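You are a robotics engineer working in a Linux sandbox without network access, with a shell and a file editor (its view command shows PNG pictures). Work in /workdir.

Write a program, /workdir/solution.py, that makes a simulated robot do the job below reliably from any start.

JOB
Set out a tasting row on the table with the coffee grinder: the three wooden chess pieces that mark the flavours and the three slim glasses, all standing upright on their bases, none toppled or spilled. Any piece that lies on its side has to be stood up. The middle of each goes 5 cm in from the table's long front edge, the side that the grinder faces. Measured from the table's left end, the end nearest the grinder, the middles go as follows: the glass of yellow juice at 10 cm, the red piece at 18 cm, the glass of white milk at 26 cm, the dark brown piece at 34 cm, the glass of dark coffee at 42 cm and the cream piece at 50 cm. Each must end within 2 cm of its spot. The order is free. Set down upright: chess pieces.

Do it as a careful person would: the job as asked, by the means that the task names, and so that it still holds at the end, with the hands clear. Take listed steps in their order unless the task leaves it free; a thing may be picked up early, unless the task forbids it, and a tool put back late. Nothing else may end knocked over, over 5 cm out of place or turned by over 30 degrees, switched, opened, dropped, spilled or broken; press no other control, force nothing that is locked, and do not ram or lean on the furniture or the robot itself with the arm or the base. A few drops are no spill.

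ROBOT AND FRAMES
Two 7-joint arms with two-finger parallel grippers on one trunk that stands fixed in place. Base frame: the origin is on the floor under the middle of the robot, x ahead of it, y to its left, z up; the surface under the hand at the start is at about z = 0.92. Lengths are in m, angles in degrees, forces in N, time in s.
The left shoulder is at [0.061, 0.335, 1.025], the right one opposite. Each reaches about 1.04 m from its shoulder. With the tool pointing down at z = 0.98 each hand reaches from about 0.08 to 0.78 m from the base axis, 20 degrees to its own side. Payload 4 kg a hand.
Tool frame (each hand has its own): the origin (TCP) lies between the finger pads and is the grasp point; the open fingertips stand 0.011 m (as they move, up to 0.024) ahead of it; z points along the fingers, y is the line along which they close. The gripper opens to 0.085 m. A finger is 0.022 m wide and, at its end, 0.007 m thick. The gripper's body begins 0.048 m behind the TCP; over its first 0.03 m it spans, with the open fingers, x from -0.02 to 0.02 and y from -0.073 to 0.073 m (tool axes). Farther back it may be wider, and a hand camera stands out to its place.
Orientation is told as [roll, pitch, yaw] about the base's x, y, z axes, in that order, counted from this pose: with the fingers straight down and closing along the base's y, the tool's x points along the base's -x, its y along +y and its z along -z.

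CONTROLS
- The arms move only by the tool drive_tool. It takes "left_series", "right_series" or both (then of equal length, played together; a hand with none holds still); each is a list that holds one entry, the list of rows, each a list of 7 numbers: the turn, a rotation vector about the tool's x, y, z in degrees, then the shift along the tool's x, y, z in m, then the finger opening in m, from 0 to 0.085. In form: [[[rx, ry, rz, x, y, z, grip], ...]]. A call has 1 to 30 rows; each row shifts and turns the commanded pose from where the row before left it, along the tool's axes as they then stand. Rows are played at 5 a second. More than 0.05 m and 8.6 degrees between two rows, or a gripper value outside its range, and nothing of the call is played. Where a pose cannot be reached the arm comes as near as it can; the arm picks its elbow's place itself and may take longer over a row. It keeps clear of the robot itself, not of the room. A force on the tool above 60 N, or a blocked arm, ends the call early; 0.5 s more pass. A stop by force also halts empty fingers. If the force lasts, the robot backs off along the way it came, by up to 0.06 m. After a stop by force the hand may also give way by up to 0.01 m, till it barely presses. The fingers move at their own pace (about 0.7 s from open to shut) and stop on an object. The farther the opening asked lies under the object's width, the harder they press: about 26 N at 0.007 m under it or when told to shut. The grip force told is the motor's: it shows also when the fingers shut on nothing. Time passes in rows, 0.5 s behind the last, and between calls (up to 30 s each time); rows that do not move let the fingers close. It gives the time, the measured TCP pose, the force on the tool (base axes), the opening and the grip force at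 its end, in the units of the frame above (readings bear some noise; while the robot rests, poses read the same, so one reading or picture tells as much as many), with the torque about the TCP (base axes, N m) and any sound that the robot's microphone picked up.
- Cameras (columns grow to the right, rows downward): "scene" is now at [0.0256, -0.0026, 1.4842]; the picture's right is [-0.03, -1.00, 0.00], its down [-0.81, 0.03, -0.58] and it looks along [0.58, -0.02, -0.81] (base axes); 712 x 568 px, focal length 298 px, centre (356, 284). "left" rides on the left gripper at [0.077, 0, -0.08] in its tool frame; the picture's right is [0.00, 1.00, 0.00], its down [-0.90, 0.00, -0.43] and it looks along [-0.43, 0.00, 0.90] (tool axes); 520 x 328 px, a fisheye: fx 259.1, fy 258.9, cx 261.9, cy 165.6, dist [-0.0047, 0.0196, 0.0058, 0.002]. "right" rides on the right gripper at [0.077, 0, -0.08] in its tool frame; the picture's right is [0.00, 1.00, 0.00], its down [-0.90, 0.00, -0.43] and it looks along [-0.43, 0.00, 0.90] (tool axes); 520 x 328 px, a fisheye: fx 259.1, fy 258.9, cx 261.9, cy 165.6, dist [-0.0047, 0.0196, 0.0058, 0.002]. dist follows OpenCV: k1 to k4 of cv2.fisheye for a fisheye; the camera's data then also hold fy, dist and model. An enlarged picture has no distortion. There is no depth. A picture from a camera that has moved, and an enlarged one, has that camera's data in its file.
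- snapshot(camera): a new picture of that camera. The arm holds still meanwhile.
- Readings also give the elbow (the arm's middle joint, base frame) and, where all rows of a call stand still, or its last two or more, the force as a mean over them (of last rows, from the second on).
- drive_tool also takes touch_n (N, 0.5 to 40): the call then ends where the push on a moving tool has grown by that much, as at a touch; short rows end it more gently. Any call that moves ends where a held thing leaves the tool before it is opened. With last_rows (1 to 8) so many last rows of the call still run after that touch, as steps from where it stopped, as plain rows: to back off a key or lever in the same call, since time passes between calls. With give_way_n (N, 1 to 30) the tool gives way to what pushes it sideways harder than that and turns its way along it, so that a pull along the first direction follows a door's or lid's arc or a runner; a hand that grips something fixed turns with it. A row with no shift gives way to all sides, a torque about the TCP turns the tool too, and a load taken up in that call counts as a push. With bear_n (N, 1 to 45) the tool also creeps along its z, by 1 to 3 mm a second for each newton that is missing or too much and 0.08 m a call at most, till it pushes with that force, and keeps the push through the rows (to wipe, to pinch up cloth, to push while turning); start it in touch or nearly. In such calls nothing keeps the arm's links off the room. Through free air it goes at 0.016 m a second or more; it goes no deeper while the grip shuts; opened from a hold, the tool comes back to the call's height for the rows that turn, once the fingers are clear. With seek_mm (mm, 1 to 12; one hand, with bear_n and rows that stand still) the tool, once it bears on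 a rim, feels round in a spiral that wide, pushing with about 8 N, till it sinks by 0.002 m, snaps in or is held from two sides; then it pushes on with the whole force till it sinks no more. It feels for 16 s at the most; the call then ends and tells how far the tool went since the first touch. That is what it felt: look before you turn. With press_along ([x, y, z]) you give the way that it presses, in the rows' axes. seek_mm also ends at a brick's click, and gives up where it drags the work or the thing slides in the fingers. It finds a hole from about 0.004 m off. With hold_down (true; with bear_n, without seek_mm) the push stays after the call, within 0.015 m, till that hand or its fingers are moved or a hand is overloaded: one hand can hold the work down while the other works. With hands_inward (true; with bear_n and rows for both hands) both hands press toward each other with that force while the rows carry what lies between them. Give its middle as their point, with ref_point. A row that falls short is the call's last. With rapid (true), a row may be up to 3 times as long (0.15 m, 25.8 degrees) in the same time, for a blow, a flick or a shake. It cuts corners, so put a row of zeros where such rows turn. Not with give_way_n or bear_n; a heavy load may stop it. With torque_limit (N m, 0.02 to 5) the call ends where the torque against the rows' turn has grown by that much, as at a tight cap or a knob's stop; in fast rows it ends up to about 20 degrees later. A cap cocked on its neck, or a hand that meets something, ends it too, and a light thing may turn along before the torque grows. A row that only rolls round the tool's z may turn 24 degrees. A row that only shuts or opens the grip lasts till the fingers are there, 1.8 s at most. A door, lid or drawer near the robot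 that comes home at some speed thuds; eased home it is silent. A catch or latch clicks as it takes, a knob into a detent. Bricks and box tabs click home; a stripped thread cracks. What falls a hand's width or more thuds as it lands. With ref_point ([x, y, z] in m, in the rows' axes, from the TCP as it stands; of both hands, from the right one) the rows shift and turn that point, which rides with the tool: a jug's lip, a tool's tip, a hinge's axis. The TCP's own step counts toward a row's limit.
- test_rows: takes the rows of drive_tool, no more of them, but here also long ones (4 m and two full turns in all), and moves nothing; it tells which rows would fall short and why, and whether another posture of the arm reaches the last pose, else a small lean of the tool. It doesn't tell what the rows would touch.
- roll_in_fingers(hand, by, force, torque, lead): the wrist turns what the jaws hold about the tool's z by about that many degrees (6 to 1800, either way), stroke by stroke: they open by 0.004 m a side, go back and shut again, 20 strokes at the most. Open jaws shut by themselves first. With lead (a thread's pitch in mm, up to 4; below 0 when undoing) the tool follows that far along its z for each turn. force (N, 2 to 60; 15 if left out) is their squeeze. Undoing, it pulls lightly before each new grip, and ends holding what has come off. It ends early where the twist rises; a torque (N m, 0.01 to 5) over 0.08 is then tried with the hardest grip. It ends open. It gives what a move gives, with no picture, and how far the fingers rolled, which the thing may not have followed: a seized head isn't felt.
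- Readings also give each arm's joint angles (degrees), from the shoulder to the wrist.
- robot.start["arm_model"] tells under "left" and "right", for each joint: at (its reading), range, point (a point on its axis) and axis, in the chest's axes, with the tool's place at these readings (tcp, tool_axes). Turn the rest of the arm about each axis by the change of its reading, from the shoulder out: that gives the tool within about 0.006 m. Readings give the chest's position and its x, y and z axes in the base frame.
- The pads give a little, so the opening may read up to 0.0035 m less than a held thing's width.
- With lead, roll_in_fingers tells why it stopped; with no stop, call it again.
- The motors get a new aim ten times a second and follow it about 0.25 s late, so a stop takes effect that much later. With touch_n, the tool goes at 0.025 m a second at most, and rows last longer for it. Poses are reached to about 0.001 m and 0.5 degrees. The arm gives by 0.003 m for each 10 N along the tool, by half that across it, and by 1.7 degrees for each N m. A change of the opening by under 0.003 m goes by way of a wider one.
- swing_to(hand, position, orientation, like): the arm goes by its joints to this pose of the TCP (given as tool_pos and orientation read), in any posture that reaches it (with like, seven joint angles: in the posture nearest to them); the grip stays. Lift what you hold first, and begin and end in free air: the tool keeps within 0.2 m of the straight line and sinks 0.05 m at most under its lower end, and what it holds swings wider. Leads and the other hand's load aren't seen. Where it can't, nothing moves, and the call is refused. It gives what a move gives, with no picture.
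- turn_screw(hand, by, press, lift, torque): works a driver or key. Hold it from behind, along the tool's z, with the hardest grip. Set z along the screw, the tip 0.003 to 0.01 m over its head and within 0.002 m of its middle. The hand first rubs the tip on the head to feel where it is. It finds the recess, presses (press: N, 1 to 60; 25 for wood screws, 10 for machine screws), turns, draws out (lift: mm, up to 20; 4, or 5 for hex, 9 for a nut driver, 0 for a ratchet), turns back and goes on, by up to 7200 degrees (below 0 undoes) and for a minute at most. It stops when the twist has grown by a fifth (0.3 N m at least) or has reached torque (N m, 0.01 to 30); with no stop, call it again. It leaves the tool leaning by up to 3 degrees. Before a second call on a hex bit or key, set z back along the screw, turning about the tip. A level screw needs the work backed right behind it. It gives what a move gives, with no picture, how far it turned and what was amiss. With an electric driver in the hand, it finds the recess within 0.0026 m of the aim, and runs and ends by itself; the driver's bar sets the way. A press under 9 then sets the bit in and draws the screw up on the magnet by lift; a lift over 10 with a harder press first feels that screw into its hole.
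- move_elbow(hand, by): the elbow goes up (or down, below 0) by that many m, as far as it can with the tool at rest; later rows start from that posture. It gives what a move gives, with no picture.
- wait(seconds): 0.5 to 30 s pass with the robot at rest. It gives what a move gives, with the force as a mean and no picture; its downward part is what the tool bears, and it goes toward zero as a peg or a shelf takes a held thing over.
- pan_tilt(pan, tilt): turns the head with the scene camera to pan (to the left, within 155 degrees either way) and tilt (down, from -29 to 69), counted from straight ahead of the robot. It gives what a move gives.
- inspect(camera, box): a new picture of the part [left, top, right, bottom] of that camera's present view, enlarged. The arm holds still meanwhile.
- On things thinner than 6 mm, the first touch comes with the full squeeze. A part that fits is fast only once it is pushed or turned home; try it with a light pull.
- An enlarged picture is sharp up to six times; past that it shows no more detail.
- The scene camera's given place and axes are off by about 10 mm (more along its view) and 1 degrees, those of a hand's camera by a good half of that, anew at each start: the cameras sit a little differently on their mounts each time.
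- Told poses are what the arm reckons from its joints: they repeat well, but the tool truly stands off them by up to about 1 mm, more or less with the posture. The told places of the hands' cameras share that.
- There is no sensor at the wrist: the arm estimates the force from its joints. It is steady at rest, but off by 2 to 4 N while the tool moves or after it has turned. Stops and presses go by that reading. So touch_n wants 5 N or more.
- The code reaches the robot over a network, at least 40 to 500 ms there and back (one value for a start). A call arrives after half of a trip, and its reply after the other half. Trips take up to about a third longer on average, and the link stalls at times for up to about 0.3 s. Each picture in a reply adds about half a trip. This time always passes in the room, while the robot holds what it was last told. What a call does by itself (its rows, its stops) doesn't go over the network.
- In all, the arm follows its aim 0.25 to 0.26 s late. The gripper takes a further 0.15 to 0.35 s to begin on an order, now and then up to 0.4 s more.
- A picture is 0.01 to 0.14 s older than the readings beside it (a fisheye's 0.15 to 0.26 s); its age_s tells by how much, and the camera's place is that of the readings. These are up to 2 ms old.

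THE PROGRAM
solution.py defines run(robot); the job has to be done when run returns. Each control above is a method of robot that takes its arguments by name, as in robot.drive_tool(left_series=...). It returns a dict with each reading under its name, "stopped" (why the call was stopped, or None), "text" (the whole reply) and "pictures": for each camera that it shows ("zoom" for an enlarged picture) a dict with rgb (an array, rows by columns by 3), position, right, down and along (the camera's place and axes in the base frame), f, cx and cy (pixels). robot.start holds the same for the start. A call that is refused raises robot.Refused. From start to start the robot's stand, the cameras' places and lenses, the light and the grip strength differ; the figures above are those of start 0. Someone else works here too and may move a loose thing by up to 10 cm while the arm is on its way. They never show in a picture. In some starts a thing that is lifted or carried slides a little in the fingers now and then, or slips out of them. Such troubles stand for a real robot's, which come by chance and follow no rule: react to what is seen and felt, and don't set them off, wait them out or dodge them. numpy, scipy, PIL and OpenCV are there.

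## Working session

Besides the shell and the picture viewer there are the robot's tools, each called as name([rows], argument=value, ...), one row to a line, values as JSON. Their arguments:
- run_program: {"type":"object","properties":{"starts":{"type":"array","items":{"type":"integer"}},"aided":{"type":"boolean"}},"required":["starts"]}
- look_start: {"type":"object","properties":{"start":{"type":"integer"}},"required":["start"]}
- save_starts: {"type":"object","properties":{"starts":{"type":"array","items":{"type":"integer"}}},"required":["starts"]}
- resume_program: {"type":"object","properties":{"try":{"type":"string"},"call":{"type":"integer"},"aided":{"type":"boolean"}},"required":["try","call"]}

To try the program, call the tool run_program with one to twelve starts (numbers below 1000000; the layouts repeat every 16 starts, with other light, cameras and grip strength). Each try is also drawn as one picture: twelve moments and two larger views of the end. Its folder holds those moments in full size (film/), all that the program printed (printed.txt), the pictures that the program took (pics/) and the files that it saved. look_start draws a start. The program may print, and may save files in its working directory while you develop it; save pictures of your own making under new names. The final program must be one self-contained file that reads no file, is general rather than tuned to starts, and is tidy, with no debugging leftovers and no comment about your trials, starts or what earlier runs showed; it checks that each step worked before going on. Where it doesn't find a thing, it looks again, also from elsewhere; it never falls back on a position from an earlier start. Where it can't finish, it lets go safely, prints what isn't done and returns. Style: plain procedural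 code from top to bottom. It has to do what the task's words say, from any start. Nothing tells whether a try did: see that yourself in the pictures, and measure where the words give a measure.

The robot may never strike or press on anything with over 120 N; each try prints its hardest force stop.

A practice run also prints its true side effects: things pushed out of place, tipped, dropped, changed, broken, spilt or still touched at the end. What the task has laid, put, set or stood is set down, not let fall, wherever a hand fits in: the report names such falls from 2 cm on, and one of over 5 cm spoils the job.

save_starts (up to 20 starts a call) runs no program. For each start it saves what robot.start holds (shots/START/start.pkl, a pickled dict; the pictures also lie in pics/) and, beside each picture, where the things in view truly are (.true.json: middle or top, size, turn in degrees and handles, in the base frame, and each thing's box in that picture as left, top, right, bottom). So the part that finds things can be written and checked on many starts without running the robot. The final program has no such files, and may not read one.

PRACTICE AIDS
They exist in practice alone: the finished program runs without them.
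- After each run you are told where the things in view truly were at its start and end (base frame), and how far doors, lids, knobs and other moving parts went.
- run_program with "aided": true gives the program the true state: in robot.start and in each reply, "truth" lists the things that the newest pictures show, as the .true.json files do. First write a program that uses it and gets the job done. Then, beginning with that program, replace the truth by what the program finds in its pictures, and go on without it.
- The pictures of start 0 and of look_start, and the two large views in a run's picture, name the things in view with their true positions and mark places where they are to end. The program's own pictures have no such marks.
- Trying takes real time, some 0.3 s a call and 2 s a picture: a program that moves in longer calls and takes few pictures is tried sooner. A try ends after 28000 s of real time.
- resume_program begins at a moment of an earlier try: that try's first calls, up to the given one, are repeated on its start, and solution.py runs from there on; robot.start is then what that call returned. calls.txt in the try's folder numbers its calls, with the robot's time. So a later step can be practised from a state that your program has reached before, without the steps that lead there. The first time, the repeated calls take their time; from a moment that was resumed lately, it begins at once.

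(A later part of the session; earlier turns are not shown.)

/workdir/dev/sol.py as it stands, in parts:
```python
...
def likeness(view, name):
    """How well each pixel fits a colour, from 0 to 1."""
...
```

```bash
cd /workdir && sed -n 420,900p src/c_move.py; cat src/z_debug.py; cat dev/build.sh
```

```text
    """Standing things are taken high up, lying pieces by the collar, with the heading along them."""
    foot, axis = pose
    if upright(pose):
        return np.r_[foot + UP * (0.066 if name in GLASSES else 0.046), heading, pitch]
    heading += (heading_of(axis) - heading + 90) % 180 - 90
    axes = tool_axes([0, 0, 0, heading, pitch])
    collar = foot + COLLAR * axis
    fingertip_z = max(TABLE_Z + 0.0015, collar[2] - 0.0105)
    z = fingertip_z - 0.024 * axes[2, 2] + 0.011 * abs(axes[2, 0])
    return np.r_[collar + axes[:, 2] * (z - collar[2]) / axes[2, 2], heading, pitch]


def approach(name, pose, grasp):
    """The pose with the camera over the thing, the pose just short of the grasp, and the grasp."""
    over = np.r_[(middle(name, pose) - 0.045 * direction(grasp[3]))[:2], HOVER_Z, grasp[3], 15]
    back = -tool_axes(grasp)[:, 2] * (0.08 if name in GLASSES else 0.05) if upright(pose) else UP * 0.04
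    near = shifted(grasp, back)
    return [over, np.r_[near[:2], max(near[2], HOVER_Z - 0.02), near[3:]], near, grasp]


def grasp_options(w, around, name):
    """(cost, hand, opening, grasp) for the ways to take the thing, best first."""
    pose = w.things[name]
    if upright(pose):
        angles = grid(np.arange(-140, 141, 20), [20, 8, 32])
    else:
        angles = grid(heading_of(pose[1]) + np.arange(-360, 361, 180), [-20, -13, 0, 20])
    options = []
    for hand, (heading, pitch) in product(SIDE, angles):
        grasp = grasp_pose(name, pose, heading, pitch)
        path = between([mirrored(hand, READY), *approach(name, pose, grasp)], 0.015, 10)
        cost = strain(hand, path[-5:]).max()
        if np.isinf(cost):
            continue
        if upright(pose):
            cost += abs(heading - heading_of(grasp[:3] - shoulder(hand))) / 200 + abs(pitch - 20) / 40
        else:
            cost += (pitch + 20) / 20 if can_stand(to_tool(pose, grasp[:3], tool_axes(grasp))) else 2 + abs(pitch) / 40
        for extra, opening in zip((0, 0.4), (0.072, 0.056) if name in GLASSES else (0.042, 0.026)):
            room = gaps(w, around, path, hand_spheres(opening)).min()
            options.append((cost + extra + tightness(room), hand, opening, grasp))
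    return sorted(options, key=lambda option: option[0])


def can_stand(held):
    return 0 < standing_pitch(held[1]) < 85


def release_options(w, around, name, hand, opening, grasp):
    """(cost, pose) for the ways to put the thing down: on its spot, or else somewhere in the open."""
    held = to_tool(w.things[name], grasp[:3], tool_axes(grasp))
    open_places = on_table(w, *grid(np.arange(0.1, 0.6, 0.04), [0.10, 0.14, 0.18]).T)
    places = np.vstack([spot(w, name), open_places])
    index, headings = grid(np.arange(len(places)), grasp[3] + np.arange(-300, 301, 15)).T
    places = places[index.astype(int)]
    if can_stand(held):
        pitch, anchor = standing_pitch(held[1]), held[0]
        costs = np.where(index == 0, 0, 6 if upright(w.things[name]) else 2.5) + np.abs(headings - w.heading) / 200
    else:
        pitch = grasp[4] + np.sign(held[1][0]) * (LYING_RISE - rise_of(w.things[name][1]))
        places, anchor = places + UP * 0.0085, middle(name, held)
        costs = np.where(index == 0, np.inf, 0)
    poses = np.column_stack([places, headings, np.full(len(places), pitch)])
    poses[:, :3] -= tool_axes(poses) @ anchor
    costs = costs + strain(hand, poses) + np.abs(headings - grasp[3]) / 600
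    costs += 2 * np.linalg.norm(places - spot(w, name), axis=1)
    poses, costs = poses[np.isfinite(costs)], costs[np.isfinite(costs)]
    if not len(poses):
        return []
    costs += tightness(gaps(w, around, poses, np.vstack([hand_spheres(opening), load_spheres(name, held)])))
    if not can_stand(held):
        laid = [to_world(held, pose[:3], tool_axes(pose)) for pose in poses]
        regrasps = np.array([grasp_pose(name, pose, heading_of(pose[1]), -20) for pose in laid])
        costs += np.min([strain(either, shifted(regrasps, UP * 0.05)) for either in SIDE], axis=0)
        costs += tightness(gaps(w, around, regrasps, hand_spheres(0.06)))
    return [(costs[i], poses[i]) for i in np.argsort(costs)[:5]]


def carry_route(w, around, name, held, start, end):
    """The cheapest way from start to end that keeps the load low, rising only over what is in the way."""
    spheres = np.vstack([hand_spheres(2 * body(name)[6, 1]), load_spheres(name, held)])
    surface = rings(body(name), *held).reshape(-1, 3)
    best = np.inf, None
    for share, aside in sorted(product((0.5, 0.2, 0.8), np.arange(-3, 4) * 0.035), key=lambda pair: abs(pair[1])):
        via = shifted(start + share * (end - start), aside * direction(heading_of(end - start) + 90))
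        route = between([start, via, end], 0.011 if name in GLASSES else 0.016, 5)
        length, depth = table_coordinates(w, via[:3])
        if aside and min(length, depth) < 0.07:
            continue
        route[:, 2] += TABLE_Z + CARRY_HEIGHT - carried(route, surface)[..., 2].min(1)
        lift = np.zeros(len(route))
        blocked = np.ones(len(route), bool)
        while blocked.any() and lift.max() < 0.125:
            blocked[blocked] = gaps(w, around, (route + np.outer(lift, [0, 0, 1, 0, 0]))[blocked], spheres) < 0.009
            lift[blocked] += 0.006
        lift = ndimage.maximum_filter1d(lift, 3)
        route[:, 2] += lift
        cost = len(route) + lift.sum() * (400 if name in GLASSES else 60) + 1000 * blocked.sum()
        if cost < best[0]:
            best = cost, route
        if not lift.any():
            break
    return best[1]


def in_reach(w, hand, keys):
    path = between([hand_pose(w, hand), *keys], 0.04, 8)
    path = path[np.linspace(0, len(path) - 1, 31).round().astype(int)[1:]]
    try:
        return "every row is in reach" in w.robot.test_rows(**series(w, hand, path))["text"]
    except w.robot.Refused:
        return False


def plans_for(w, name):
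    """Ways to take the thing and put it down, cheapest first."""
    around = surroundings(w, name)
    options = grasp_options(w, around, name)
    plans = []
    for side in SIDE:
        for cost, hand, opening, grasp in [option for option in options if option[1] == side][:8]:
            for extra, release in release_options(w, around, name, hand, opening, grasp):
                plans.append(SimpleNamespace(cost=cost + extra, hand=hand, opening=opening,
                                             grasp=grasp, release=release))
    return sorted([plan for plan in plans if plan.cost < 25], key=lambda plan: plan.cost)


def first_in_reach(w, hand, name, plans):
    """The first of the plans that the arm can follow from where it is now."""
    around = surroundings(w, name)
    for plan in [plan for plan in plans if plan.hand == hand][:30]:
        held = to_tool(w.things[name], plan.grasp[:3], tool_axes(plan.grasp))
        route = carry_route(w, around, name, held, plan.grasp, plan.release)
        over, _, near, grasp = approach(name, w.things[name], plan.grasp)
        if in_reach(w, hand, [over, near, grasp, *route[::3], plan.release]):
            return plan
    return None


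# ---------------------------------------------------------------- handling

def has_moved(name, before, after, distance):
    return (np.linalg.norm((middle(name, before) - middle(name, after))[:2]) > distance
            or before[1] @ after[1] < np.cos(np.radians(20)))


def holding(w, hand, name):
    low, high = (0.028, 0.043) if name in GLASSES else (0.005, 0.024)
    return low < w.read[hand + "_grip_width"] < high


def get_over(w, name, plans):
    """Brings a hand's camera over the thing, following it if it is moved. Gives the plan and the view."""
    for hand in dict.fromkeys(plan.hand for plan in plans):
        w.busy = hand
        go_to(w, hand, READY)
        plan = first_in_reach(w, hand, name, plans)
        if plan:
            break
        go_to(w, hand, PARKED)
    for _ in range(3):
        if not plan:
            raise Trouble("no hand can take it from there")
        w.grip[hand] = 0.085
        if not glide(w, hand, approach(name, w.things[name], plan.grasp)[:1]):
            raise Trouble("the hand was stopped on its way")
        seen = find_things(w, [look(w, hand)], [other for other in w.things if other != name], 0.65)
        seen[name], view = look_closely(w, hand, name)
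        moved = {other: pose for other, pose in seen.items() if has_moved(other, w.things[other], pose, 0.015)}
        w.things.update(moved, **{name: seen[name]})
        if not moved:
            return plan, view
        plan = first_in_reach(w, hand, name, plans_for(w, name))
    raise Trouble("it does not stay in its place")


def take(w, name, plan, top_view):
    """Looks once more from close by and shuts the fingers on the thing. Gives its pose in the tool frame."""
    hand, pose = plan.hand, w.things[name]
    w.grip[hand] = plan.opening
    keys = approach(name, pose, grasp_pose(name, pose, *plan.grasp[3:]))[1:3]
    if not glide(w, hand, keys, step=0.02) or not arrived(w, hand, keys[-1]):
        raise Trouble("the hand did not get near it")
    view = look_at(w, hand, pose[0] + pose[1] * (0.085 if name in GLASSES else 0.025), 0.055)
    if name in GLASSES:
        score, closer = find_rim(view, pose[0])
    else:
        closer = refine_resting([top_view, view], name, pose)[1]
        score = refine_resting([view], name, closer)[0]
    if score < 0.4 or has_moved(name, pose, closer, 0.007):
        raise Trouble("from close by it is not where it was")
    w.things[name] = closer
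    grasp = grasp_pose(name, closer, *plan.grasp[3:])
    for _ in range(2):
        if glide(w, hand, [grasp], step=0.005, touch_n=7):
            break
        glide(w, hand, [shifted(hand_pose(w, hand), UP * 0.001)])
    if not arrived(w, hand, grasp):
        raise Trouble("the fingers met something on their way down")
    set_grip(w, hand, 0.0)
    if not holding(w, hand, name):
        set_grip(w, hand, plan.opening)
        raise Trouble("the fingers missed it")
    return to_tool(closer, *tool_frame(w, hand))


def carry(w, name, plan, held):
    """Carries the thing to just over its place. Gives the pose at which it should touch down."""
    hand, release = plan.hand, plan.release.copy()
    standing = can_stand(to_tool(w.things[name], plan.grasp[:3], tool_axes(plan.grasp))) or release[4] > 60
    if standing and release[4] > 60:
        release[4] = min(standing_pitch(held[1]), 86)
    surface = rings(body(name), *held).reshape(-1, 3)
    route = carry_route(w, surroundings(w, name), name, held, hand_pose(w, hand), release)
    glide(w, hand, route[:1], step=0.008)
    if holding(w, hand, name):
        glide(w, hand, route[1:], step=0.02)
    w.read.update(w.robot.wait(seconds=0.5))
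    if not holding(w, hand, name):
        raise Trouble("it slipped out of the fingers")
    if not arrived(w, hand, route[-1]):
        raise Trouble("the hand did not get to the place")
    if release[4] > 60:
        turned = turn_in_fingers(w, hand, name, held)
        if abs(turned) > 8:
            pitch = np.clip(release[4] + turned, 45, 86)
            if abs(release[4] + turned - pitch) > 12:
                glide(w, hand, route[::-1], step=0.02)
                raise Trouble("it has turned in the fingers")
            release[4] = pitch
            glide(w, hand, [np.r_[route[-1][:3] + UP * 0.008, release[3:]]])
    release[2] += TABLE_Z - carried(release[None], surface)[..., 2].min()
    return release


def let_go(w, hand, opening):
    """Opens the fingers and backs them off along themselves."""
    set_grip(w, hand, opening)
    pose = hand_pose(w, hand)
    pointing = tool_axes(pose)[:, 2]
    glide(w, hand, [shifted(pose, UP * 0.02 - pointing * (0.025 - 0.04 * pointing[2]))], step=0.015)


def move_thing(w, name, plans):
    """One go at a thing: it ends on its spot, or at a place from which it can be brought there."""
    plan, top_view = get_over(w, name, plans)
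    held = take(w, name, plan, top_view)
    try:
        release = carry(w, name, plan, held)
    except (Trouble, w.robot.Refused):
        if holding(w, plan.hand, name):
            lower_to_touch(w, plan.hand, TABLE_Z + 0.03)
            let_go(w, plan.hand, plan.opening)
        raise
    touched = lower_to_touch(w, plan.hand, release[2]) or lower_to_touch(w, plan.hand, release[2])
    w.things[name] = to_world(held, *tool_frame(w, plan.hand))
    let_go(w, plan.hand, plan.opening)
    if not touched:
        raise Trouble("it was not felt to touch the table")


def not_done(w):
    return [name for name in ROW if name in w.missing or not upright(w.things[name])
            or np.linalg.norm((w.things[name][0] - spot(w, name))[:2]) > TOLERANCE]


def next_job(w, goes):
    """The first thing of the row that is easy to move, or else the least awkward one."""
    jobs = []
    for name in not_done(w):
        plans = plans_for(w, name) if name not in w.missing and goes[name] < 6 else []
        if plans:
            jobs.append((plans[0].cost + 2 * max(goes[name] - 2, 0), name, plans))
            if jobs[-1][0] < 5:
                break
    return min(jobs, key=lambda job: job[0])[1:] if jobs else (None, [])


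def label(name):
    return f"the glass of {name}" if name in GLASSES else f"the {name} piece"


def set_out_row(w):
    goes = dict.fromkeys(ROW, 0)
    idle_looks = 0
    while not_done(w) and idle_looks < 2:
        name, plans = next_job(w, goes)
        if name:
            goes[name] += 1
            try:
                move_thing(w, name, plans)
            except (Trouble, w.robot.Refused) as trouble:
                print(f"Trouble with {label(name)}: {trouble}")
            withdraw(w, w.busy)
        else:
            idle_looks += 1
        take_stock(w)


def new_world(robot):
    """All that is known about the robot and the table, handed from step to step."""
    w = SimpleNamespace(robot=robot, read=dict(robot.start), grip=dict.fromkeys(SIDE, 0.085), busy=None,
                        cameras={}, corner=None, heading=0.0, obstacles=None, things={}, missing=list(ROW))
    for camera in ("scene", *SIDE):
        view = pinhole_view(robot.start["pictures"][camera])
        position, axes = tool_frame(w, camera) if camera in SIDE else (np.zeros(3), np.eye(3))
        w.cameras[camera] = SimpleNamespace(at=(view.at - position) @ axes, axes=axes.T @ view.axes,
                                            offset=np.zeros(3), turn=np.eye(3), white=None)
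    return w


def run(robot):
    w = new_world(robot)
    try:
        measure_scene(w)
        set_out_row(w)
    except (Trouble, robot.Refused) as trouble:
        print(f"Stopping: {trouble}")
    left = not_done(w)
    print("Not done: " + ", ".join(map(label, left)) if left else "The tasting row is set out.")


# ================= development only
import pickle as _pk, time as _time
np.set_printoptions(precision=4, suppress=True, linewidth=220)
_D = SimpleNamespace(f=None, T={}, views=[], n=0, w=None, aided=False)
def _log(*a): print(*a, file=_D.f, flush=True)
def _truth(r):
    th=r.get('truth',[]); T=_D.T
    b=[t for t in th if t['name']=='chess bishop']; g=[t for t in th if t['name']=='aroma glass']
    new={t['name']:t for t in th if 'tilt' in t and t not in b and t not in g}
    if 'chess queen' in new: new['red']=new.pop('chess queen')
    for l,ns in((b,['dark','cream']),(g,['juice','milk','coffee'])):
        if len(l)==len(ns): new.update(zip(ns,l))
        elif all(n in T for n in ns):
            for t in l: new[min(ns,key=lambda n:np.linalg.norm(np.array(T[n]['centre'])-t['centre']))]=t
    for n,t in new.items():
        k=lambda t:(t['centre'],t.get('yaw'),t.get('tilt'))
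        if n in T and k(T[n])!=k(t): _log('      *',n,*k(t))
        T[n]=t
class _Proxy:
    def __init__(s,r): s._r=r; s.start=r.start; s.Refused=r.Refused; _truth(r.start)
    def __getattr__(s,m):
        def call(**kw):
            _D.n+=1
            try: r=getattr(s._r,m)(**kw)
            except s.Refused as e: _log('  #',_D.n,m,'REFUSED',e); raise
            h=kw.get('hand') or ('left' if 'left_series' in kw else 'right' if 'right_series' in kw else None)
            if m=='test_rows': _log('  #',_D.n,'test',h,r['text'][:150].replace('\n',' '))
            elif h:
                ex=[l[:130] for l in r['text'].split('\n') if not l.startswith(('stopped','t:','left_','right_','chest','head','left joints','right joints'))]
                _log('  #',_D.n,f"{r['t']:.0f}s",m[:5],h[0],r[h+'_tool_pos'],r[h+'_orientation'],'g',r[h+'_grip_width'],'q',np.round(r[h+'_joint angles']).astype(int),('STOP '+r['stopped'][:75]) if r['stopped'] else '',*ex)
            elif m!='wait': _log('  #',_D.n,m,kw)
            _truth(r); return r
        return call
def _err(n,p):
    s=f"{middle(n,p)} hd {heading_of(p[1]):.0f} rise {rise_of(p[1]):.0f}"
    if n in _D.T: s+=f" err {np.round((middle(n,p)-_D.T[n]['centre'])[:2 if n in GLASSES else 3]*1000,1)} tilt {90-rise_of(p[1])-_D.T[n]['tilt']:.0f}"
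    return s
def _wrap(name,after):
    fn=globals()[name]
    def g(*a,**k):
        t=_time.process_time()
        try: r=fn(*a,**k)
        except Trouble as e: _log('TROUBLE',name,e); raise
        after(r,_time.process_time()-t,*a); return r
    globals()[name]=g
def _keep(v,t,w,cam,reply):
    _D.views.append((_D.n,cam,v,dict(_D.T)))
_wrap('view_from',_keep)
_wrap('new_world',lambda r,t,*a: setattr(_D,'w',r))
_wrap('find_table',lambda r,t,*a: _log('TABLE',r))
_wrap('refine_resting',lambda r,t,v,n,p: _log('   fit',n,len(v),f'{r[0]:.2f}',_err(n,r[1])))
_wrap('find_rim',lambda r,t,v,f: _log('   rim',f'{r[0]:.2f}',r[1][0]))
_wrap('turn_in_fingers',lambda r,t,*a: _log('   turned',r))
_wrap('measure_scene',lambda r,t,w: _log('SCENE',f'{t:.0f}s',[(c,np.round(m.offset*1000,1),np.round(Rotation.from_matrix(m.turn).as_rotvec(degrees=True),2)) for c,m in w.cameras.items()],len(w.obstacles)))
_wrap('take_stock',lambda r,t,w: _log('STOCK',f'{t:.0f}s','missing',w.missing,'todo',not_done(w)))
_wrap('plans_for',lambda r,t,w,n: _log('PLANS',n,f'{t:.0f}s',len(r),r and vars(r[0])))
_wrap('first_in_reach',lambda r,t,w,h,n,p: _log('CHOSEN',n,f'{t:.0f}s',r and vars(r)))
_wrap('carry_route',lambda r,t,*a: _log('   route',len(r),'top',round(r[:,2].max(),3),'mid',r[len(r)//2]))
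_wrap('move_thing',lambda r,t,w,n,p: _log('MOVED',n))
_run=run
def run(robot):
    _D.f=open('log.txt','w')
    try: _run(_Proxy(robot))
    finally:
        for _,_,v,_ in _D.views: v.rgb=v.rgb.astype(np.uint8)
        w={k:v for k,v in vars(_D.w).items() if k not in('robot','read')}
        _pk.dump(dict(views=_D.views,w=w,start=robot.start),open('dump.pkl','wb'))
#!/bin/bash
cd /workdir; cat src/a_head.py src/b_see.py src/c_move.py > dev/sol.py
if [ "$1" = final ]; then cp dev/sol.py solution.py; else cat dev/sol.py src/z_debug.py "$@" > solution.py; fi
python3 -c "import ast;ast.parse(open('solution.py').read())"; wc -l dev/sol.py
```

```bash
cd /workdir && ls runs/008_start7; wc runs/008_start7/log.txt; grep -v '^  #' runs/008_start7/log.txt | head -120 | cut -c1-260
```

```text
calls.txt
dump.pkl
film
film.png
log.txt
pics
printed.txt
solution.py
  942 16961 89438 runs/008_start7/log.txt
TABLE (array([0.4027, 0.4343, 0.92  ]), np.float64(-1.0))
   fit red 1 0.84 [0.6423 0.2444 0.9285] hd 161 rise -5 err [15.3  2.4  0.5] tilt 0
   fit cream 1 0.77 [ 0.5612 -0.1205  0.9285] hd 91 rise -5 err [ 5.2 -4.5  0.5] tilt 0
   fit dark 1 0.69 [ 0.5588 -0.4257  0.9285] hd -101 rise -5 err [ 0.8 -9.7 -2.5] tilt -7
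   fit juice 1 0.91 [0.5914 0.3526 0.95  ] hd 0 rise 90 err [11.4  2.6] tilt 0
   fit milk 1 0.85 [0.6475 0.0873 0.95  ] hd 0 rise 90 err [ 7.5 -2.7] tilt 0
   fit coffee 1 0.66 [0.737  0.4377 0.95  ] hd 0 rise 90 err [ 87.  437.7] tilt 0
TABLE (array([0.3907, 0.4264, 0.92  ]), np.float64(-0.25))
   fit red 1 0.88 [0.6268 0.2418 0.9285] hd 161 rise -5 err [-0.2 -0.2  0.5] tilt 0
   fit cream 1 0.78 [ 0.5556 -0.1164  0.9285] hd 92 rise -5 err [-0.4 -0.4  0.5] tilt 0
   fit dark 1 0.79 [ 0.5583 -0.4164  0.9285] hd -96 rise -5 err [ 0.3 -0.4 -2.5] tilt -7
   fit juice 1 0.81 [0.5749 0.3495 0.95  ] hd 0 rise 90 err [-5.1 -0.5] tilt 0
   fit milk 1 0.73 [0.6345 0.089  0.95  ] hd 0 rise 90 err [-5.5 -1. ] tilt 0
   fit coffee 1 0.54 [0.6846 0.4473 0.95  ] hd 0 rise 90 err [ 34.6 447.3] tilt 0
   fit red 1 0.86 [0.6261 0.2431 0.9285] hd 162 rise -5 err [-0.9  1.1  0.5] tilt 0
   fit cream 1 0.82 [ 0.5547 -0.117   0.9285] hd 93 rise -5 err [-1.3 -1.   0.5] tilt 0
   fit dark 1 0.70 [ 0.5596 -0.4165  0.9285] hd -98 rise -5 err [ 1.6 -0.5 -2.5] tilt -7
   fit juice 1 0.91 [0.5743 0.3487 0.95  ] hd 0 rise 90 err [-5.7 -1.3] tilt 0
   fit milk 1 0.86 [0.6344 0.0881 0.95  ] hd 0 rise 90 err [-5.6 -1.9] tilt 0
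   fit coffee 1 0.67 [0.7147 0.4353 0.95  ] hd 0 rise 90 err [ 64.7 435.3] tilt 0
STOCK 1s missing [] todo ['red', 'cream', 'dark', 'juice', 'milk', 'coffee']
SCENE 75s [('scene', array([  6.1, -17.4,  -5.5]), array([-0.52, -1.38, -0.88])), ('left', array([-7.1,  0. ,  6.3]), array([-0.45, -0.26, -0.48])), ('right', array([-0.3, -2.6, -6. ]), array([-0.26,  0.49,  0.25]))] 26003
PLANS red 1s 0 []
PLANS cream 2s 80 {'cost': np.float64(0.1721734083711634), 'hand': 'left', 'opening': 0.042, 'grasp': array([  0.5539,  -0.1039,   0.9478,  93.1925, -20.    ]), 'release': array([ 0.4181, -0.075 ,  0.9565,  3.1925, 75.    ])}
   route 28 top 0.98 mid [ 0.4854 -0.0893  0.9797 47.7639 27.9524]
   route 26 top 0.981 mid [ 0.4838 -0.0916  0.9798 54.1925 29.4   ]
   route 30 top 0.98 mid [ 0.4845 -0.0863  0.9797 39.3229 28.7391]
   route 24 top 0.981 mid [ 0.4862 -0.0942  0.9797 62.5258 28.5556]
   route 28 top 0.98 mid [ 0.4854 -0.0893  0.9797 47.7639 27.9524]
   route 28 top 0.98 mid [ 0.4858 -0.0906  0.9773 47.7639 34.9524]
   route 26 top 0.981 mid [ 0.4838 -0.0916  0.9798 54.1925 29.4   ]
   route 26 top 0.98 mid [ 0.4843 -0.0928  0.9774 54.1925 36.4   ]
   route 33 top 0.98 mid [ 0.4871 -0.0843  0.9796 33.1925 27.5   ]
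   route 30 top 0.98 mid [ 0.4845 -0.0863  0.9797 39.3229 28.7391]
   route 30 top 0.98 mid [ 0.4849 -0.0877  0.9774 39.3229 35.7391]
   route 24 top 0.981 mid [ 0.4862 -0.0942  0.9797 62.5258 28.5556]
   route 24 top 0.98 mid [ 0.4866 -0.0954  0.9774 62.5258 35.5556]
   route 28 top 0.98 mid [ 0.4858 -0.0906  0.9773 47.7639 34.9524]
   route 26 top 0.98 mid [ 0.4843 -0.0928  0.9774 54.1925 36.4   ]
   route 33 top 0.98 mid [ 0.4871 -0.0843  0.9796 33.1925 27.5   ]
   route 30 top 0.98 mid [ 0.4849 -0.0877  0.9774 39.3229 35.7391]
   route 24 top 0.98 mid [ 0.4866 -0.0954  0.9774 62.5258 35.5556]
   route 33 top 0.98 mid [ 0.4875 -0.0858  0.9773 33.1925 34.5   ]
   route 33 top 0.98 mid [ 0.4875 -0.0858  0.9773 33.1925 34.5   ]
   route 6 top 0.979 mid [  0.5142  -0.0781   0.9605 -86.8075  20.    ]
CHOSEN cream 4s {'cost': np.float64(2.6014347080638576), 'hand': 'left', 'opening': 0.042, 'grasp': array([  0.5539,  -0.1039,   0.9478, -86.8075,  20.    ]), 'release': array([  0.4878,  -0.0609,   0.9478, -86.8075,  20.    ])}
   fit cream 1 0.88 [ 0.5572 -0.1145  0.9285] hd 91 rise -5 err [1.2 1.5 0.5] tilt 0
   fit cream 2 0.91 [ 0.5572 -0.1145  0.9329] hd 91 rise -3 err [1.2 1.5 4.9] tilt -2
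   fit cream 1 0.92 [ 0.5572 -0.1145  0.9329] hd 91 rise -3 err [1.2 1.5 4.9] tilt -2
      * cream [0.557, -0.116, 0.929] 180.0 94
   route 7 top 0.958 mid [  0.5221  -0.0818   0.9581 -87.6553  20.0501]
      * cream [0.557, -0.117, 0.938] 180.0 94
      * cream [0.489, -0.073, 0.939] -179.0 94
      * cream [0.49, -0.073, 0.938] -179.0 94
      * cream [0.489, -0.074, 0.928] -179.0 95
      * cream [0.488, -0.074, 0.928] -179.0 95
MOVED cream
   fit red 1 0.87 [0.6262 0.2433 0.9285] hd 162 rise -5 err [-0.8  1.3  0.5] tilt 0
   fit cream 1 0.81 [ 0.4874 -0.0765  0.9285] hd 94 rise -5 err [-0.6 -2.5  0.5] tilt 0
   fit dark 1 0.67 [ 0.5596 -0.4164  0.9285] hd -98 rise -5 err [ 1.6 -0.4 -2.5] tilt -7
   fit juice 1 0.91 [0.5743 0.3485 0.95  ] hd 0 rise 90 err [-5.7 -1.5] tilt 0
   fit milk 1 0.86 [0.6341 0.0882 0.95  ] hd 0 rise 90 err [-5.9 -1.8] tilt 0
   fit coffee 1 0.65 [0.7158 0.4363 0.95  ] hd 0 rise 90 err [ 65.8 436.3] tilt 0
STOCK 1s missing [] todo ['red', 'cream', 'dark', 'juice', 'milk', 'coffee']
PLANS red 1s 0 []
PLANS cream 2s 80 {'cost': np.float64(0.17040151641071888), 'hand': 'left', 'opening': 0.042, 'grasp': array([  0.4865,  -0.0633,   0.9478,  93.8303, -20.    ]), 'release': array([ 0.4182, -0.0752,  0.9565,  3.8303, 75.    ])}
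   route 29 top 0.98 mid [ 0.4523 -0.0693  0.9796 48.8303 27.5   ]
   route 27 top 0.98 mid [ 0.4529 -0.0719  0.9796 56.3303 27.5   ]
   route 31 top 0.98 mid [ 0.4525 -0.0666  0.9796 41.3303 27.5   ]
   route 25 top 0.98 mid [ 0.454  -0.0743  0.9796 63.8303 27.5   ]
   route 29 top 0.977 mid [ 0.4528 -0.0706  0.9773 48.8303 34.5   ]
   route 27 top 0.977 mid [ 0.4533 -0.0731  0.9773 56.3303 34.5   ]
   route 29 top 0.98 mid [ 0.4523 -0.0693  0.9796 48.8303 27.5   ]
   route 33 top 0.98 mid [ 0.4534 -0.0641  0.9796 33.8303 27.5   ]
   route 31 top 0.977 mid [ 0.4529 -0.068   0.9773 41.3303 34.5   ]
   route 27 top 0.98 mid [ 0.4529 -0.0719  0.9796 56.3303 27.5   ]
   route 31 top 0.98 mid [ 0.4525 -0.0666  0.9796 41.3303 27.5   ]
   route 25 top 0.977 mid [ 0.4544 -0.0754  0.9773 63.8303 34.5   ]
   route 25 top 0.98 mid [ 0.454  -0.0743  0.9796 63.8303 27.5   ]
   route 29 top 0.977 mid [ 0.4528 -0.0706  0.9773 48.8303 34.5   ]
   route 27 top 0.977 mid [ 0.4533 -0.0731  0.9773 56.3303 34.5   ]
   route 33 top 0.98 mid [ 0.4534 -0.0641  0.9796 33.8303 27.5   ]
   route 31 top 0.977 mid [ 0.4529 -0.068   0.9773 41.3303 34.5   ]
   route 33 top 0.978 mid [ 0.4538 -0.0656  0.9773 33.8303 34.5   ]
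   route 25 top 0.977 mid [ 0.4544 -0.0754  0.9773 63.8303 34.5   ]
   route 33 top 0.978 mid [ 0.4538 -0.0656  0.9773 33.8303 34.5   ]
   route 3 top 0.958 mid [  0.4876  -0.0693   0.9582 -86.1697   0.    ]
CHOSEN cream 0s {'cost': np.float64(2.1014347080638576), 'hand': 'left', 'opening': 0.042, 'grasp': array([  0.487 ,  -0.0705,   0.9455, -86.1697,   0.    ]), 'release': array([  0.4881,  -0.0681,   0.9455, -86.1697,   0.    ])}
   fit cream 1 0.88 [ 0.4889 -0.0724  0.9285] hd 92 rise -5 err [0.9 1.6 0.5] tilt 0
   fit cream 2 0.89 [ 0.4892 -0.0724  0.9293] hd 92 rise -2 err [1.2 1.6 1.3] tilt -3
   fit cream 1 0.89 [ 0.4892 -0.0727  0.9293] hd 92 rise -2 err [1.2 1.3 1.3] tilt -3
      * cream [0.49, -0.074, 0.929] 180.0 95
   route 3 top 0.959 mid [  0.4887  -0.0673   0.9589 -86.9348   0.1   ]
      * cream [0.489, -0.075, 0.943] 180.0 95
      * cream [0.488, -0.076, 0.942] -179.0 94
      * cream [0.489, -0.076, 0.942] -179.0 94
      * cream [0.489, -0.075, 0.929] -179.0 95
      * cream [0.487, -0.075, 0.928] -179.0 95
MOVED cream
   fit red 1 0.86 [0.6261 0.2433 0.9285] hd 162 rise -5 err [-0.9  1.3  0.5] tilt 0
   fit cream 1 0.82 [ 0.4867 -0.0778  0.9285] hd 94 rise -5 err [-0.3 -2.8  0.5] tilt 0
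   fit dark 1 0.67 [ 0.5597 -0.4164  0.9285] hd -98 rise -5 err [ 1.7 -0.4 -2.5] tilt -7
   fit juice 1 0.91 [0.5743 0.3487 0.95  ] hd 0 rise 90 err [-5.7 -1.3] tilt 0
   fit milk 1 0.86 [0.6344 0.0882 0.95  ] hd 0 rise 90 err [-5.6 -1.8] tilt 0
   fit coffee 1 0.67 [0.7147 0.4355 0.95  ] hd 0 rise 90 err [ 64.7 435.5] tilt 0
STOCK 1s missing [] todo ['red', 'cream', 'dark', 'juice', 'milk', 'coffee']
PLANS red 1s 0 []
PLANS cream 2s 80 {'cost': np.float64(0.16912777920900146), 'hand': 'left', 'opening': 0.042, 'grasp': array([  0.4859,  -0.0646,   0.9478,  93.5756, -20.    ]), 'release': array([ 0.4182, -0.0751,  0.9565,  3.5756, 75.    ])}
   route 29 top 0.98 mid [ 0.452  -0.0699  0.9796 48.5756 27.5   ]
   route 27 top 0.98 mid [ 0.4525 -0.0725  0.9796 56.0756 27.5   ]
   route 31 top 0.98 mid [ 0.4522 -0.0672  0.9796 41.0756 27.5   ]
   route 25 top 0.98 mid [ 0.4537 -0.0749  0.9796 63.5756 27.5   ]
   route 29 top 0.977 mid [ 0.4525 -0.0712  0.9773 48.5756 34.5   ]
   route 27 top 0.977 mid [ 0.4529 -0.0737  0.9773 56.0756 34.5   ]
   route 29 top 0.98 mid [ 0.452  -0.0699  0.9796 48.5756 27.5   ]
   route 31 top 0.977 mid [ 0.4526 -0.0687  0.9773 41.0756 34.5   ]
   route 33 top 0.98 mid [ 0.4531 -0.0647  0.9796 33.5756 27.5   ]
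   route 27 top 0.98 mid [ 0.4525 -0.0725  0.9796 56.0756 27.5   ]
   route 31 top 0.98 mid [ 0.4522 -0.0672  0.9796 41.0756 27.5   ]
   route 25 top 0.977 mid [ 0.4541 -0.076   0.9773 63.5756 34.5   ]
```

```bash
cd /workdir && grep 'test' runs/008_start7/log.txt | cut -c1-200 | awk '{$2="";print}' | sort | uniq -c | sort -rn | head -20; grep -n -E 'CHOSEN|MOVED|TROUBLE|turned|rim' runs/008_start7/log.txt | cut -c1-250 | tail -50; cat dev/kin.py
```

```text
     22 #  test left left hand would fall short: row 9, 10 (row 9: joint 6 at its end (1 is at the shoulder); short by 0.012 m and 3.0 degrees; another posture of the arm
     22 #  test left left hand would fall short: row 8, 9 (row 8: joint 6 at its end (1 is at the shoulder); short by 0.012 m and 3.0 degrees; another posture of the arm r
     13 #  test left every row is in reach
     10 #  test left left hand would fall short: row 9, 10 (row 9: joint 6 at its end (1 is at the shoulder); short by 0.015 m and 4.0 degrees; another posture of the arm
      8 #  test left left hand would fall short: row 9, 10 (row 9: joint 6 at its end (1 is at the shoulder); short by 0.016 m and 4.0 degrees; another posture of the arm
      8 #  test left left hand would fall short: row 8, 9, 10, 11 (row 8: joint 6 at its end (1 is at the shoulder); short by 0.036 m and 8.0 degrees; another posture of t
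      6 #  test left left hand would fall short: row 9 (row 9: joint 6 at its end (1 is at the shoulder); short by 0.048 m and 12.0 degrees; another posture of the arm rea
      6 #  test left left hand would fall short: row 9 (row 9: joint 6 at its end (1 is at the shoulder); short by 0.042 m and 11.0 degrees; another posture of the arm rea
      6 #  test left left hand would fall short: row 8, 9 (row 8: joint 6 at its end (1 is at the shoulder); short by 0.014 m and 3.0 degrees; another posture of the arm r
      5 #  test right every row is in reach
      4 #  test left left hand would fall short: row 9, 10, 29 (row 9: joint 6 at its end (1 is at the shoulder); short by 0.02 m and 5.0 degrees; another posture of the a
      4 #  test left left hand would fall short: row 9, 10 (row 9: joint 6 at its end (1 is at the shoulder); short by 0.02 m and 5.0 degrees; another posture of the arm r
      4 #  test left left hand would fall short: row 8, 9, 10, 11, 12 (row 8: joint 6 at its end (1 is at the shoulder); short by 0.036 m and 8.0 degrees; another posture
      4 #  test left left hand would fall short: row 7, 8, 9, 10 (row 7: joint 6 at its end (1 is at the shoulder); short by 0.036 m and 8.0 degrees; another posture of th
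      2 #  test left left hand would fall short: row 9, 10, 11, 12 (row 9: joint 6 at its end (1 is at the shoulder); short by 0.036 m and 8.0 degrees; another posture of
      2 #  test left left hand would fall short: row 9 (row 9: joint 6 at its end (1 is at the shoulder); short by 0.047 m and 12.0 degrees; another posture of the arm rea
      2 #  test left left hand would fall short: row 8, 9, 10, 11 (row 8: joint 6 at its end (1 is at the shoulder); short by 0.071 m and 16.0 degrees; another posture of
      2 #  test left left hand would fall short: row 8, 9 (row 8: joint 6 at its end (1 is at the shoulder); short by 0.016 m and 4.0 degrees; another posture of the arm r
      2 #  test left left hand would fall short: row 8, 9 (row 8: joint 6 at its end (1 is at the shoulder); short by 0.015 m and 4.0 degrees; another posture of the arm r
      2 #  test left left hand would fall short: row 10, 29 (row 10: joint 6 at its end (1 is at the shoulder); short by 0.048 m and 12.0 degrees; another posture of the a
118:CHOSEN cream 4s {'cost': np.float64(2.6014347080638576), 'hand': 'left', 'opening': 0.042, 'grasp': array([  0.5539,  -0.1039,   0.9478, -86.8075,  20.    ]), 'release': array([  0.4878,  -0.0609,   0.9478, -86.8075,  20.    ])}
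141:MOVED cream
199:CHOSEN cream 0s {'cost': np.float64(2.1014347080638576), 'hand': 'left', 'opening': 0.042, 'grasp': array([  0.487 ,  -0.0705,   0.9455, -86.1697,   0.    ]), 'release': array([  0.4881,  -0.0681,   0.9455, -86.1697,   0.    ])}
222:MOVED cream
280:CHOSEN cream 0s {'cost': np.float64(2.1014347080638576), 'hand': 'left', 'opening': 0.042, 'grasp': array([  0.4863,  -0.0718,   0.9455, -86.4244,   0.    ]), 'release': array([  0.4881,  -0.0681,   0.9455, -86.4244,   0.    ])}
303:MOVED cream
361:CHOSEN cream 0s {'cost': np.float64(2.1014347080638576), 'hand': 'left', 'opening': 0.042, 'grasp': array([  0.487 ,  -0.0713,   0.9455, -85.6019,   0.    ]), 'release': array([  0.488 ,  -0.0681,   0.9455, -85.6019,   0.    ])}
383:MOVED cream
441:CHOSEN cream 0s {'cost': np.float64(2.1014347080638576), 'hand': 'left', 'opening': 0.042, 'grasp': array([  0.4861,  -0.0724,   0.9455, -85.5408,   0.    ]), 'release': array([  0.488 ,  -0.0681,   0.9455, -85.5408,   0.    ])}
463:MOVED cream
482:CHOSEN dark 0s {'cost': np.float64(2.6764347080638573), 'hand': 'right', 'opening': 0.042, 'grasp': array([  0.5601,  -0.4151,   0.9478, -97.8058,  20.    ]), 'release': array([  0.4885,   0.0869,   0.9478, -52.8058,  20.    ])}
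497:TROUBLE move_thing it slipped out of the fingers
516:CHOSEN dark 0s {'cost': np.float64(2.658613277464972), 'hand': 'right', 'opening': 0.042, 'grasp': array([  0.5544,  -0.4271,   0.9478, -90.2585,  20.    ]), 'release': array([  0.4887,   0.0471,   0.9478, -75.2585,  20.    ])}
541:MOVED dark
560:CHOSEN dark 0s {'cost': np.float64(0.12944068748673707), 'hand': 'right', 'opening': 0.042, 'grasp': array([  0.4913,   0.0304,   0.9478, -76.1381, -20.    ]), 'release': array([ 0.4188,  0.0865,  0.9565, -1.1381, 75.    ])}
571:CHOSEN dark 0s {'cost': np.float64(0.1653059633260554), 'hand': 'right', 'opening': 0.042, 'grasp': array([  0.492 ,   0.0336,   0.9478, -75.8435, -20.    ]), 'release': array([ 0.4188,  0.0864,  0.9565, -0.8435, 75.    ])}
594:   turned 2.2974589283570452
600:MOVED dark
619:CHOSEN juice 0s {'cost': np.float64(0.3913530556128249), 'hand': 'left', 'opening': 0.072, 'grasp': array([ 0.5743,  0.3487,  0.986 ,  0.    , 20.    ]), 'release': array([ 0.4403,  0.3261,  0.986 ,  0.    , 20.    ])}
626:   rim 0.91 [0.5798 0.349  0.92  ]
629:   rim 0.61 [0.5794 0.3494 0.92  ]
643:MOVED juice
662:CHOSEN milk 0s {'cost': np.float64(0.7491949563756745), 'hand': 'right', 'opening': 0.072, 'grasp': array([ 0.6343,  0.0882,  0.986 , 40.    , 20.    ]), 'release': array([ 0.4396,  0.1661,  0.986 , -5.    , 20.    ])}
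669:   rim 0.94 [0.6411 0.0898 0.92  ]
672:   rim 0.83 [0.6404 0.0898 0.92  ]
687:MOVED milk
706:CHOSEN coffee 1s {'cost': np.float64(2.6722937504808404), 'hand': 'left', 'opening': 0.072, 'grasp': array([ 0.7147,  0.4357,  0.986 , 20.    , 20.    ]), 'release': array([ 0.4389,  0.0061,  0.986 ,  5.    , 20.    ])}
711:TROUBLE move_thing it is not where it was last seen
730:CHOSEN coffee 1s {'cost': np.float64(2.6897164202744896), 'hand': 'left', 'opening': 0.072, 'grasp': array([ 0.7147,  0.4354,  0.986 , 20.    , 20.    ]), 'release': array([ 0.4389,  0.0061,  0.986 ,  5.    , 20.    ])}
735:TROUBLE move_thing it is not where it was last seen
754:CHOSEN coffee 1s {'cost': np.float64(2.667046102283746), 'hand': 'left', 'opening': 0.072, 'grasp': array([ 0.7147,  0.4359,  0.986 , 20.    , 20.    ]), 'release': array([ 0.4389,  0.0061,  0.986 ,  5.    , 20.    ])}
759:TROUBLE move_thing it is not where it was last seen
778:CHOSEN coffee 1s {'cost': np.float64(2.7096516428406527), 'hand': 'left', 'opening': 0.072, 'grasp': array([ 0.7157,  0.4358,  0.986 , 20.    , 20.    ]), 'release': array([ 0.4389,  0.0061,  0.986 ,  5.    , 20.    ])}
783:TROUBLE move_thing it is not where it was last seen
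842:CHOSEN cream 0s {'cost': np.float64(2.1014347080638576), 'hand': 'left', 'opening': 0.042, 'grasp': array([  0.4865,  -0.0725,   0.9455, -84.5186,   0.    ]), 'release': array([  0.4879,  -0.0681,   0.9455, -84.5186,   0.    ])}
864:MOVED cream
882:CHOSEN coffee 1s {'cost': np.float64(2.690741253707876), 'hand': 'left', 'opening': 0.072, 'grasp': array([ 0.7146,  0.4354,  0.986 , 20.    , 20.    ]), 'release': array([ 0.4389,  0.0061,  0.986 ,  5.    , 20.    ])}
887:TROUBLE move_thing it is not where it was last seen
905:CHOSEN coffee 1s {'cost': np.float64(2.705451897147579), 'hand': 'left', 'opening': 0.072, 'grasp': array([ 0.7146,  0.4351,  0.986 , 20.    , 20.    ]), 'release': array([ 0.4389,  0.0061,  0.986 ,  5.    , 20.    ])}
910:TROUBLE move_thing it is not where it was last seen
import numpy as np, pickle
from scipy.spatial.transform import Rotation as Rot
from scipy.optimize import least_squares
M=pickle.load(open('/workdir/shots/0/start.pkl','rb'))['arm_model']
CH=np.array([0,0,1.0248])
def fk(h,q):
    m=M[h];R=np.eye(3);t=np.zeros(3);pts=[]
    for i in range(7):
        p=np.array(m['point'][i]);a=np.array(m['axis'][i]);a/=np.linalg.norm(a)
        pts.append(R@p+t+CH)
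        Ri=Rot.from_rotvec(a*np.radians(q[i]-m['at'][i])).as_matrix()
        t=t+R@(p-Ri@p);R=R@Ri
    return R@np.array(m['tcp'])+t+CH,R@np.array(m['tool_axes']).T,np.array(pts)
def att(hd,pt):
    return Rot.from_euler('ZY',[hd,-pt],degrees=True).as_matrix()@np.diag([1.,-1,-1])
def ik(h,p,R,q0,elbow=None):
    lo,hi=np.array(M[h]['range']).T
    def f(q):
        a,B,pts=fk(h,q)
        r=[*(100*(a-p)),*(30*Rot.from_matrix(B.T@R).as_rotvec()),*(1e-4*(q-q0))]
        if elbow is not None: r+=list(0.5*(pts[3]-elbow))
        return r
    s=least_squares(f,np.clip(q0,lo+1,hi-1),bounds=(lo,hi));return s.x,np.linalg.norm(s.fun[:6])
if __name__=='__main__':
    np.set_printoptions(precision=3,suppress=True)
    print(fk('right',[175.4, -41.9, 113.3, 74.4, 37.9, 87.0, 122.4])[:2])
    for h,s in(('left',1),('right',-1)):
      for p,hd,pt in [((0.33,0.33*s,1.13),0,0),((0.33,0.45*s,1.13),0,0),((0.3,0.55*s,1.13),0,0),((0.27,0.58*s,1.13),20*s,0),((0.45,0.2*s,1.15),0,25)]:
        q,e=ik(h,np.array(p),att(hd,pt),np.array([-60,25,60,90,-20,90,0.]),np.array([0.1,0.58*s,1.35]))
        print(h,p,q.round(0),e,fk(h,q)[2][3])
```

```bash
cd /workdir && cat > dev/ld.py <<'E'
import sys,pickle,numpy as np,cv2
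sys.path.insert(0,'/workdir/dev')
import sol
from sol import *
np.set_printoptions(precision=4,suppress=True,linewidth=200)
def load(run):
    d=pickle.load(open(f'/workdir/runs/{run}/dump.pkl','rb'))
    for _,_,v,_ in d['views']: v.rgb=v.rgb.astype(np.float32)
    return d['views'],SimpleNamespace(**d['w']),d['start']
def save(name,img): cv2.imwrite('/workdir/dev/'+name,np.clip(img,0,255).astype(np.uint8)[...,::-1] if img.ndim==3 else np.clip(img,0,255).astype(np.uint8))
E
cat > dev/a1.py <<'E'
from ld import *
V,w,st=load('008_start7')
for i,(n,c,v,T) in enumerate(V[:26]): print(i,n,c,v.rgb.shape,v.at)
v=V[21][2]
l=likeness(v,'coffee')
save('o.png',np.hstack([v.rgb,np.dstack([l*255]*3)]))
E
python3 dev/a1.py
```

```text
0 5 scene (568, 712, 3) [ 0.036  -0.0002  1.4982]
1 6 scene (568, 712, 3) [ 0.036  -0.0002  1.4982]
2 7 scene (568, 712, 3) [ 0.036  -0.0002  1.4982]
3 10 left (420, 680, 3) [0.3166 0.3957 1.2193]
4 13 left (420, 680, 3) [0.4256 0.3408 1.2403]
5 16 left (420, 680, 3) [0.3755 0.29   1.3006]
6 19 left (420, 680, 3) [0.3136 0.238  1.2201]
7 22 left (420, 680, 3) [0.4216 0.1844 1.241 ]
8 25 left (420, 680, 3) [0.375  0.1316 1.3002]
9 28 left (420, 680, 3) [0.3109 0.0806 1.22  ]
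10 31 left (420, 680, 3) [0.4189 0.0252 1.2405]
11 34 left (420, 680, 3) [ 0.3718 -0.0246  1.3012]
12 40 right (420, 680, 3) [ 0.2988 -0.3817  1.2333]
13 43 right (420, 680, 3) [ 0.4066 -0.34    1.2532]
14 46 right (420, 680, 3) [ 0.3608 -0.2972  1.3135]
15 49 right (420, 680, 3) [ 0.3025 -0.2539  1.2324]
16 52 right (420, 680, 3) [ 0.4087 -0.2127  1.2543]
17 55 right (420, 680, 3) [ 0.3627 -0.17    1.3133]
18 58 right (420, 680, 3) [ 0.3042 -0.1255  1.2335]
19 61 right (420, 680, 3) [ 0.411  -0.0855  1.2541]
20 64 right (420, 680, 3) [ 0.3652 -0.0434  1.3135]
21 68 scene (568, 712, 3) [ 0.0421 -0.0176  1.4927]
22 69 scene (568, 712, 3) [ 0.0421 -0.0176  1.4927]
23 94 left (420, 680, 3) [ 0.5563 -0.1203  1.1685]
24 96 left (520, 520, 3) [ 0.5564 -0.1203  1.1684]
25 99 left (520, 520, 3) [ 0.5582 -0.1412  1.0807]
```

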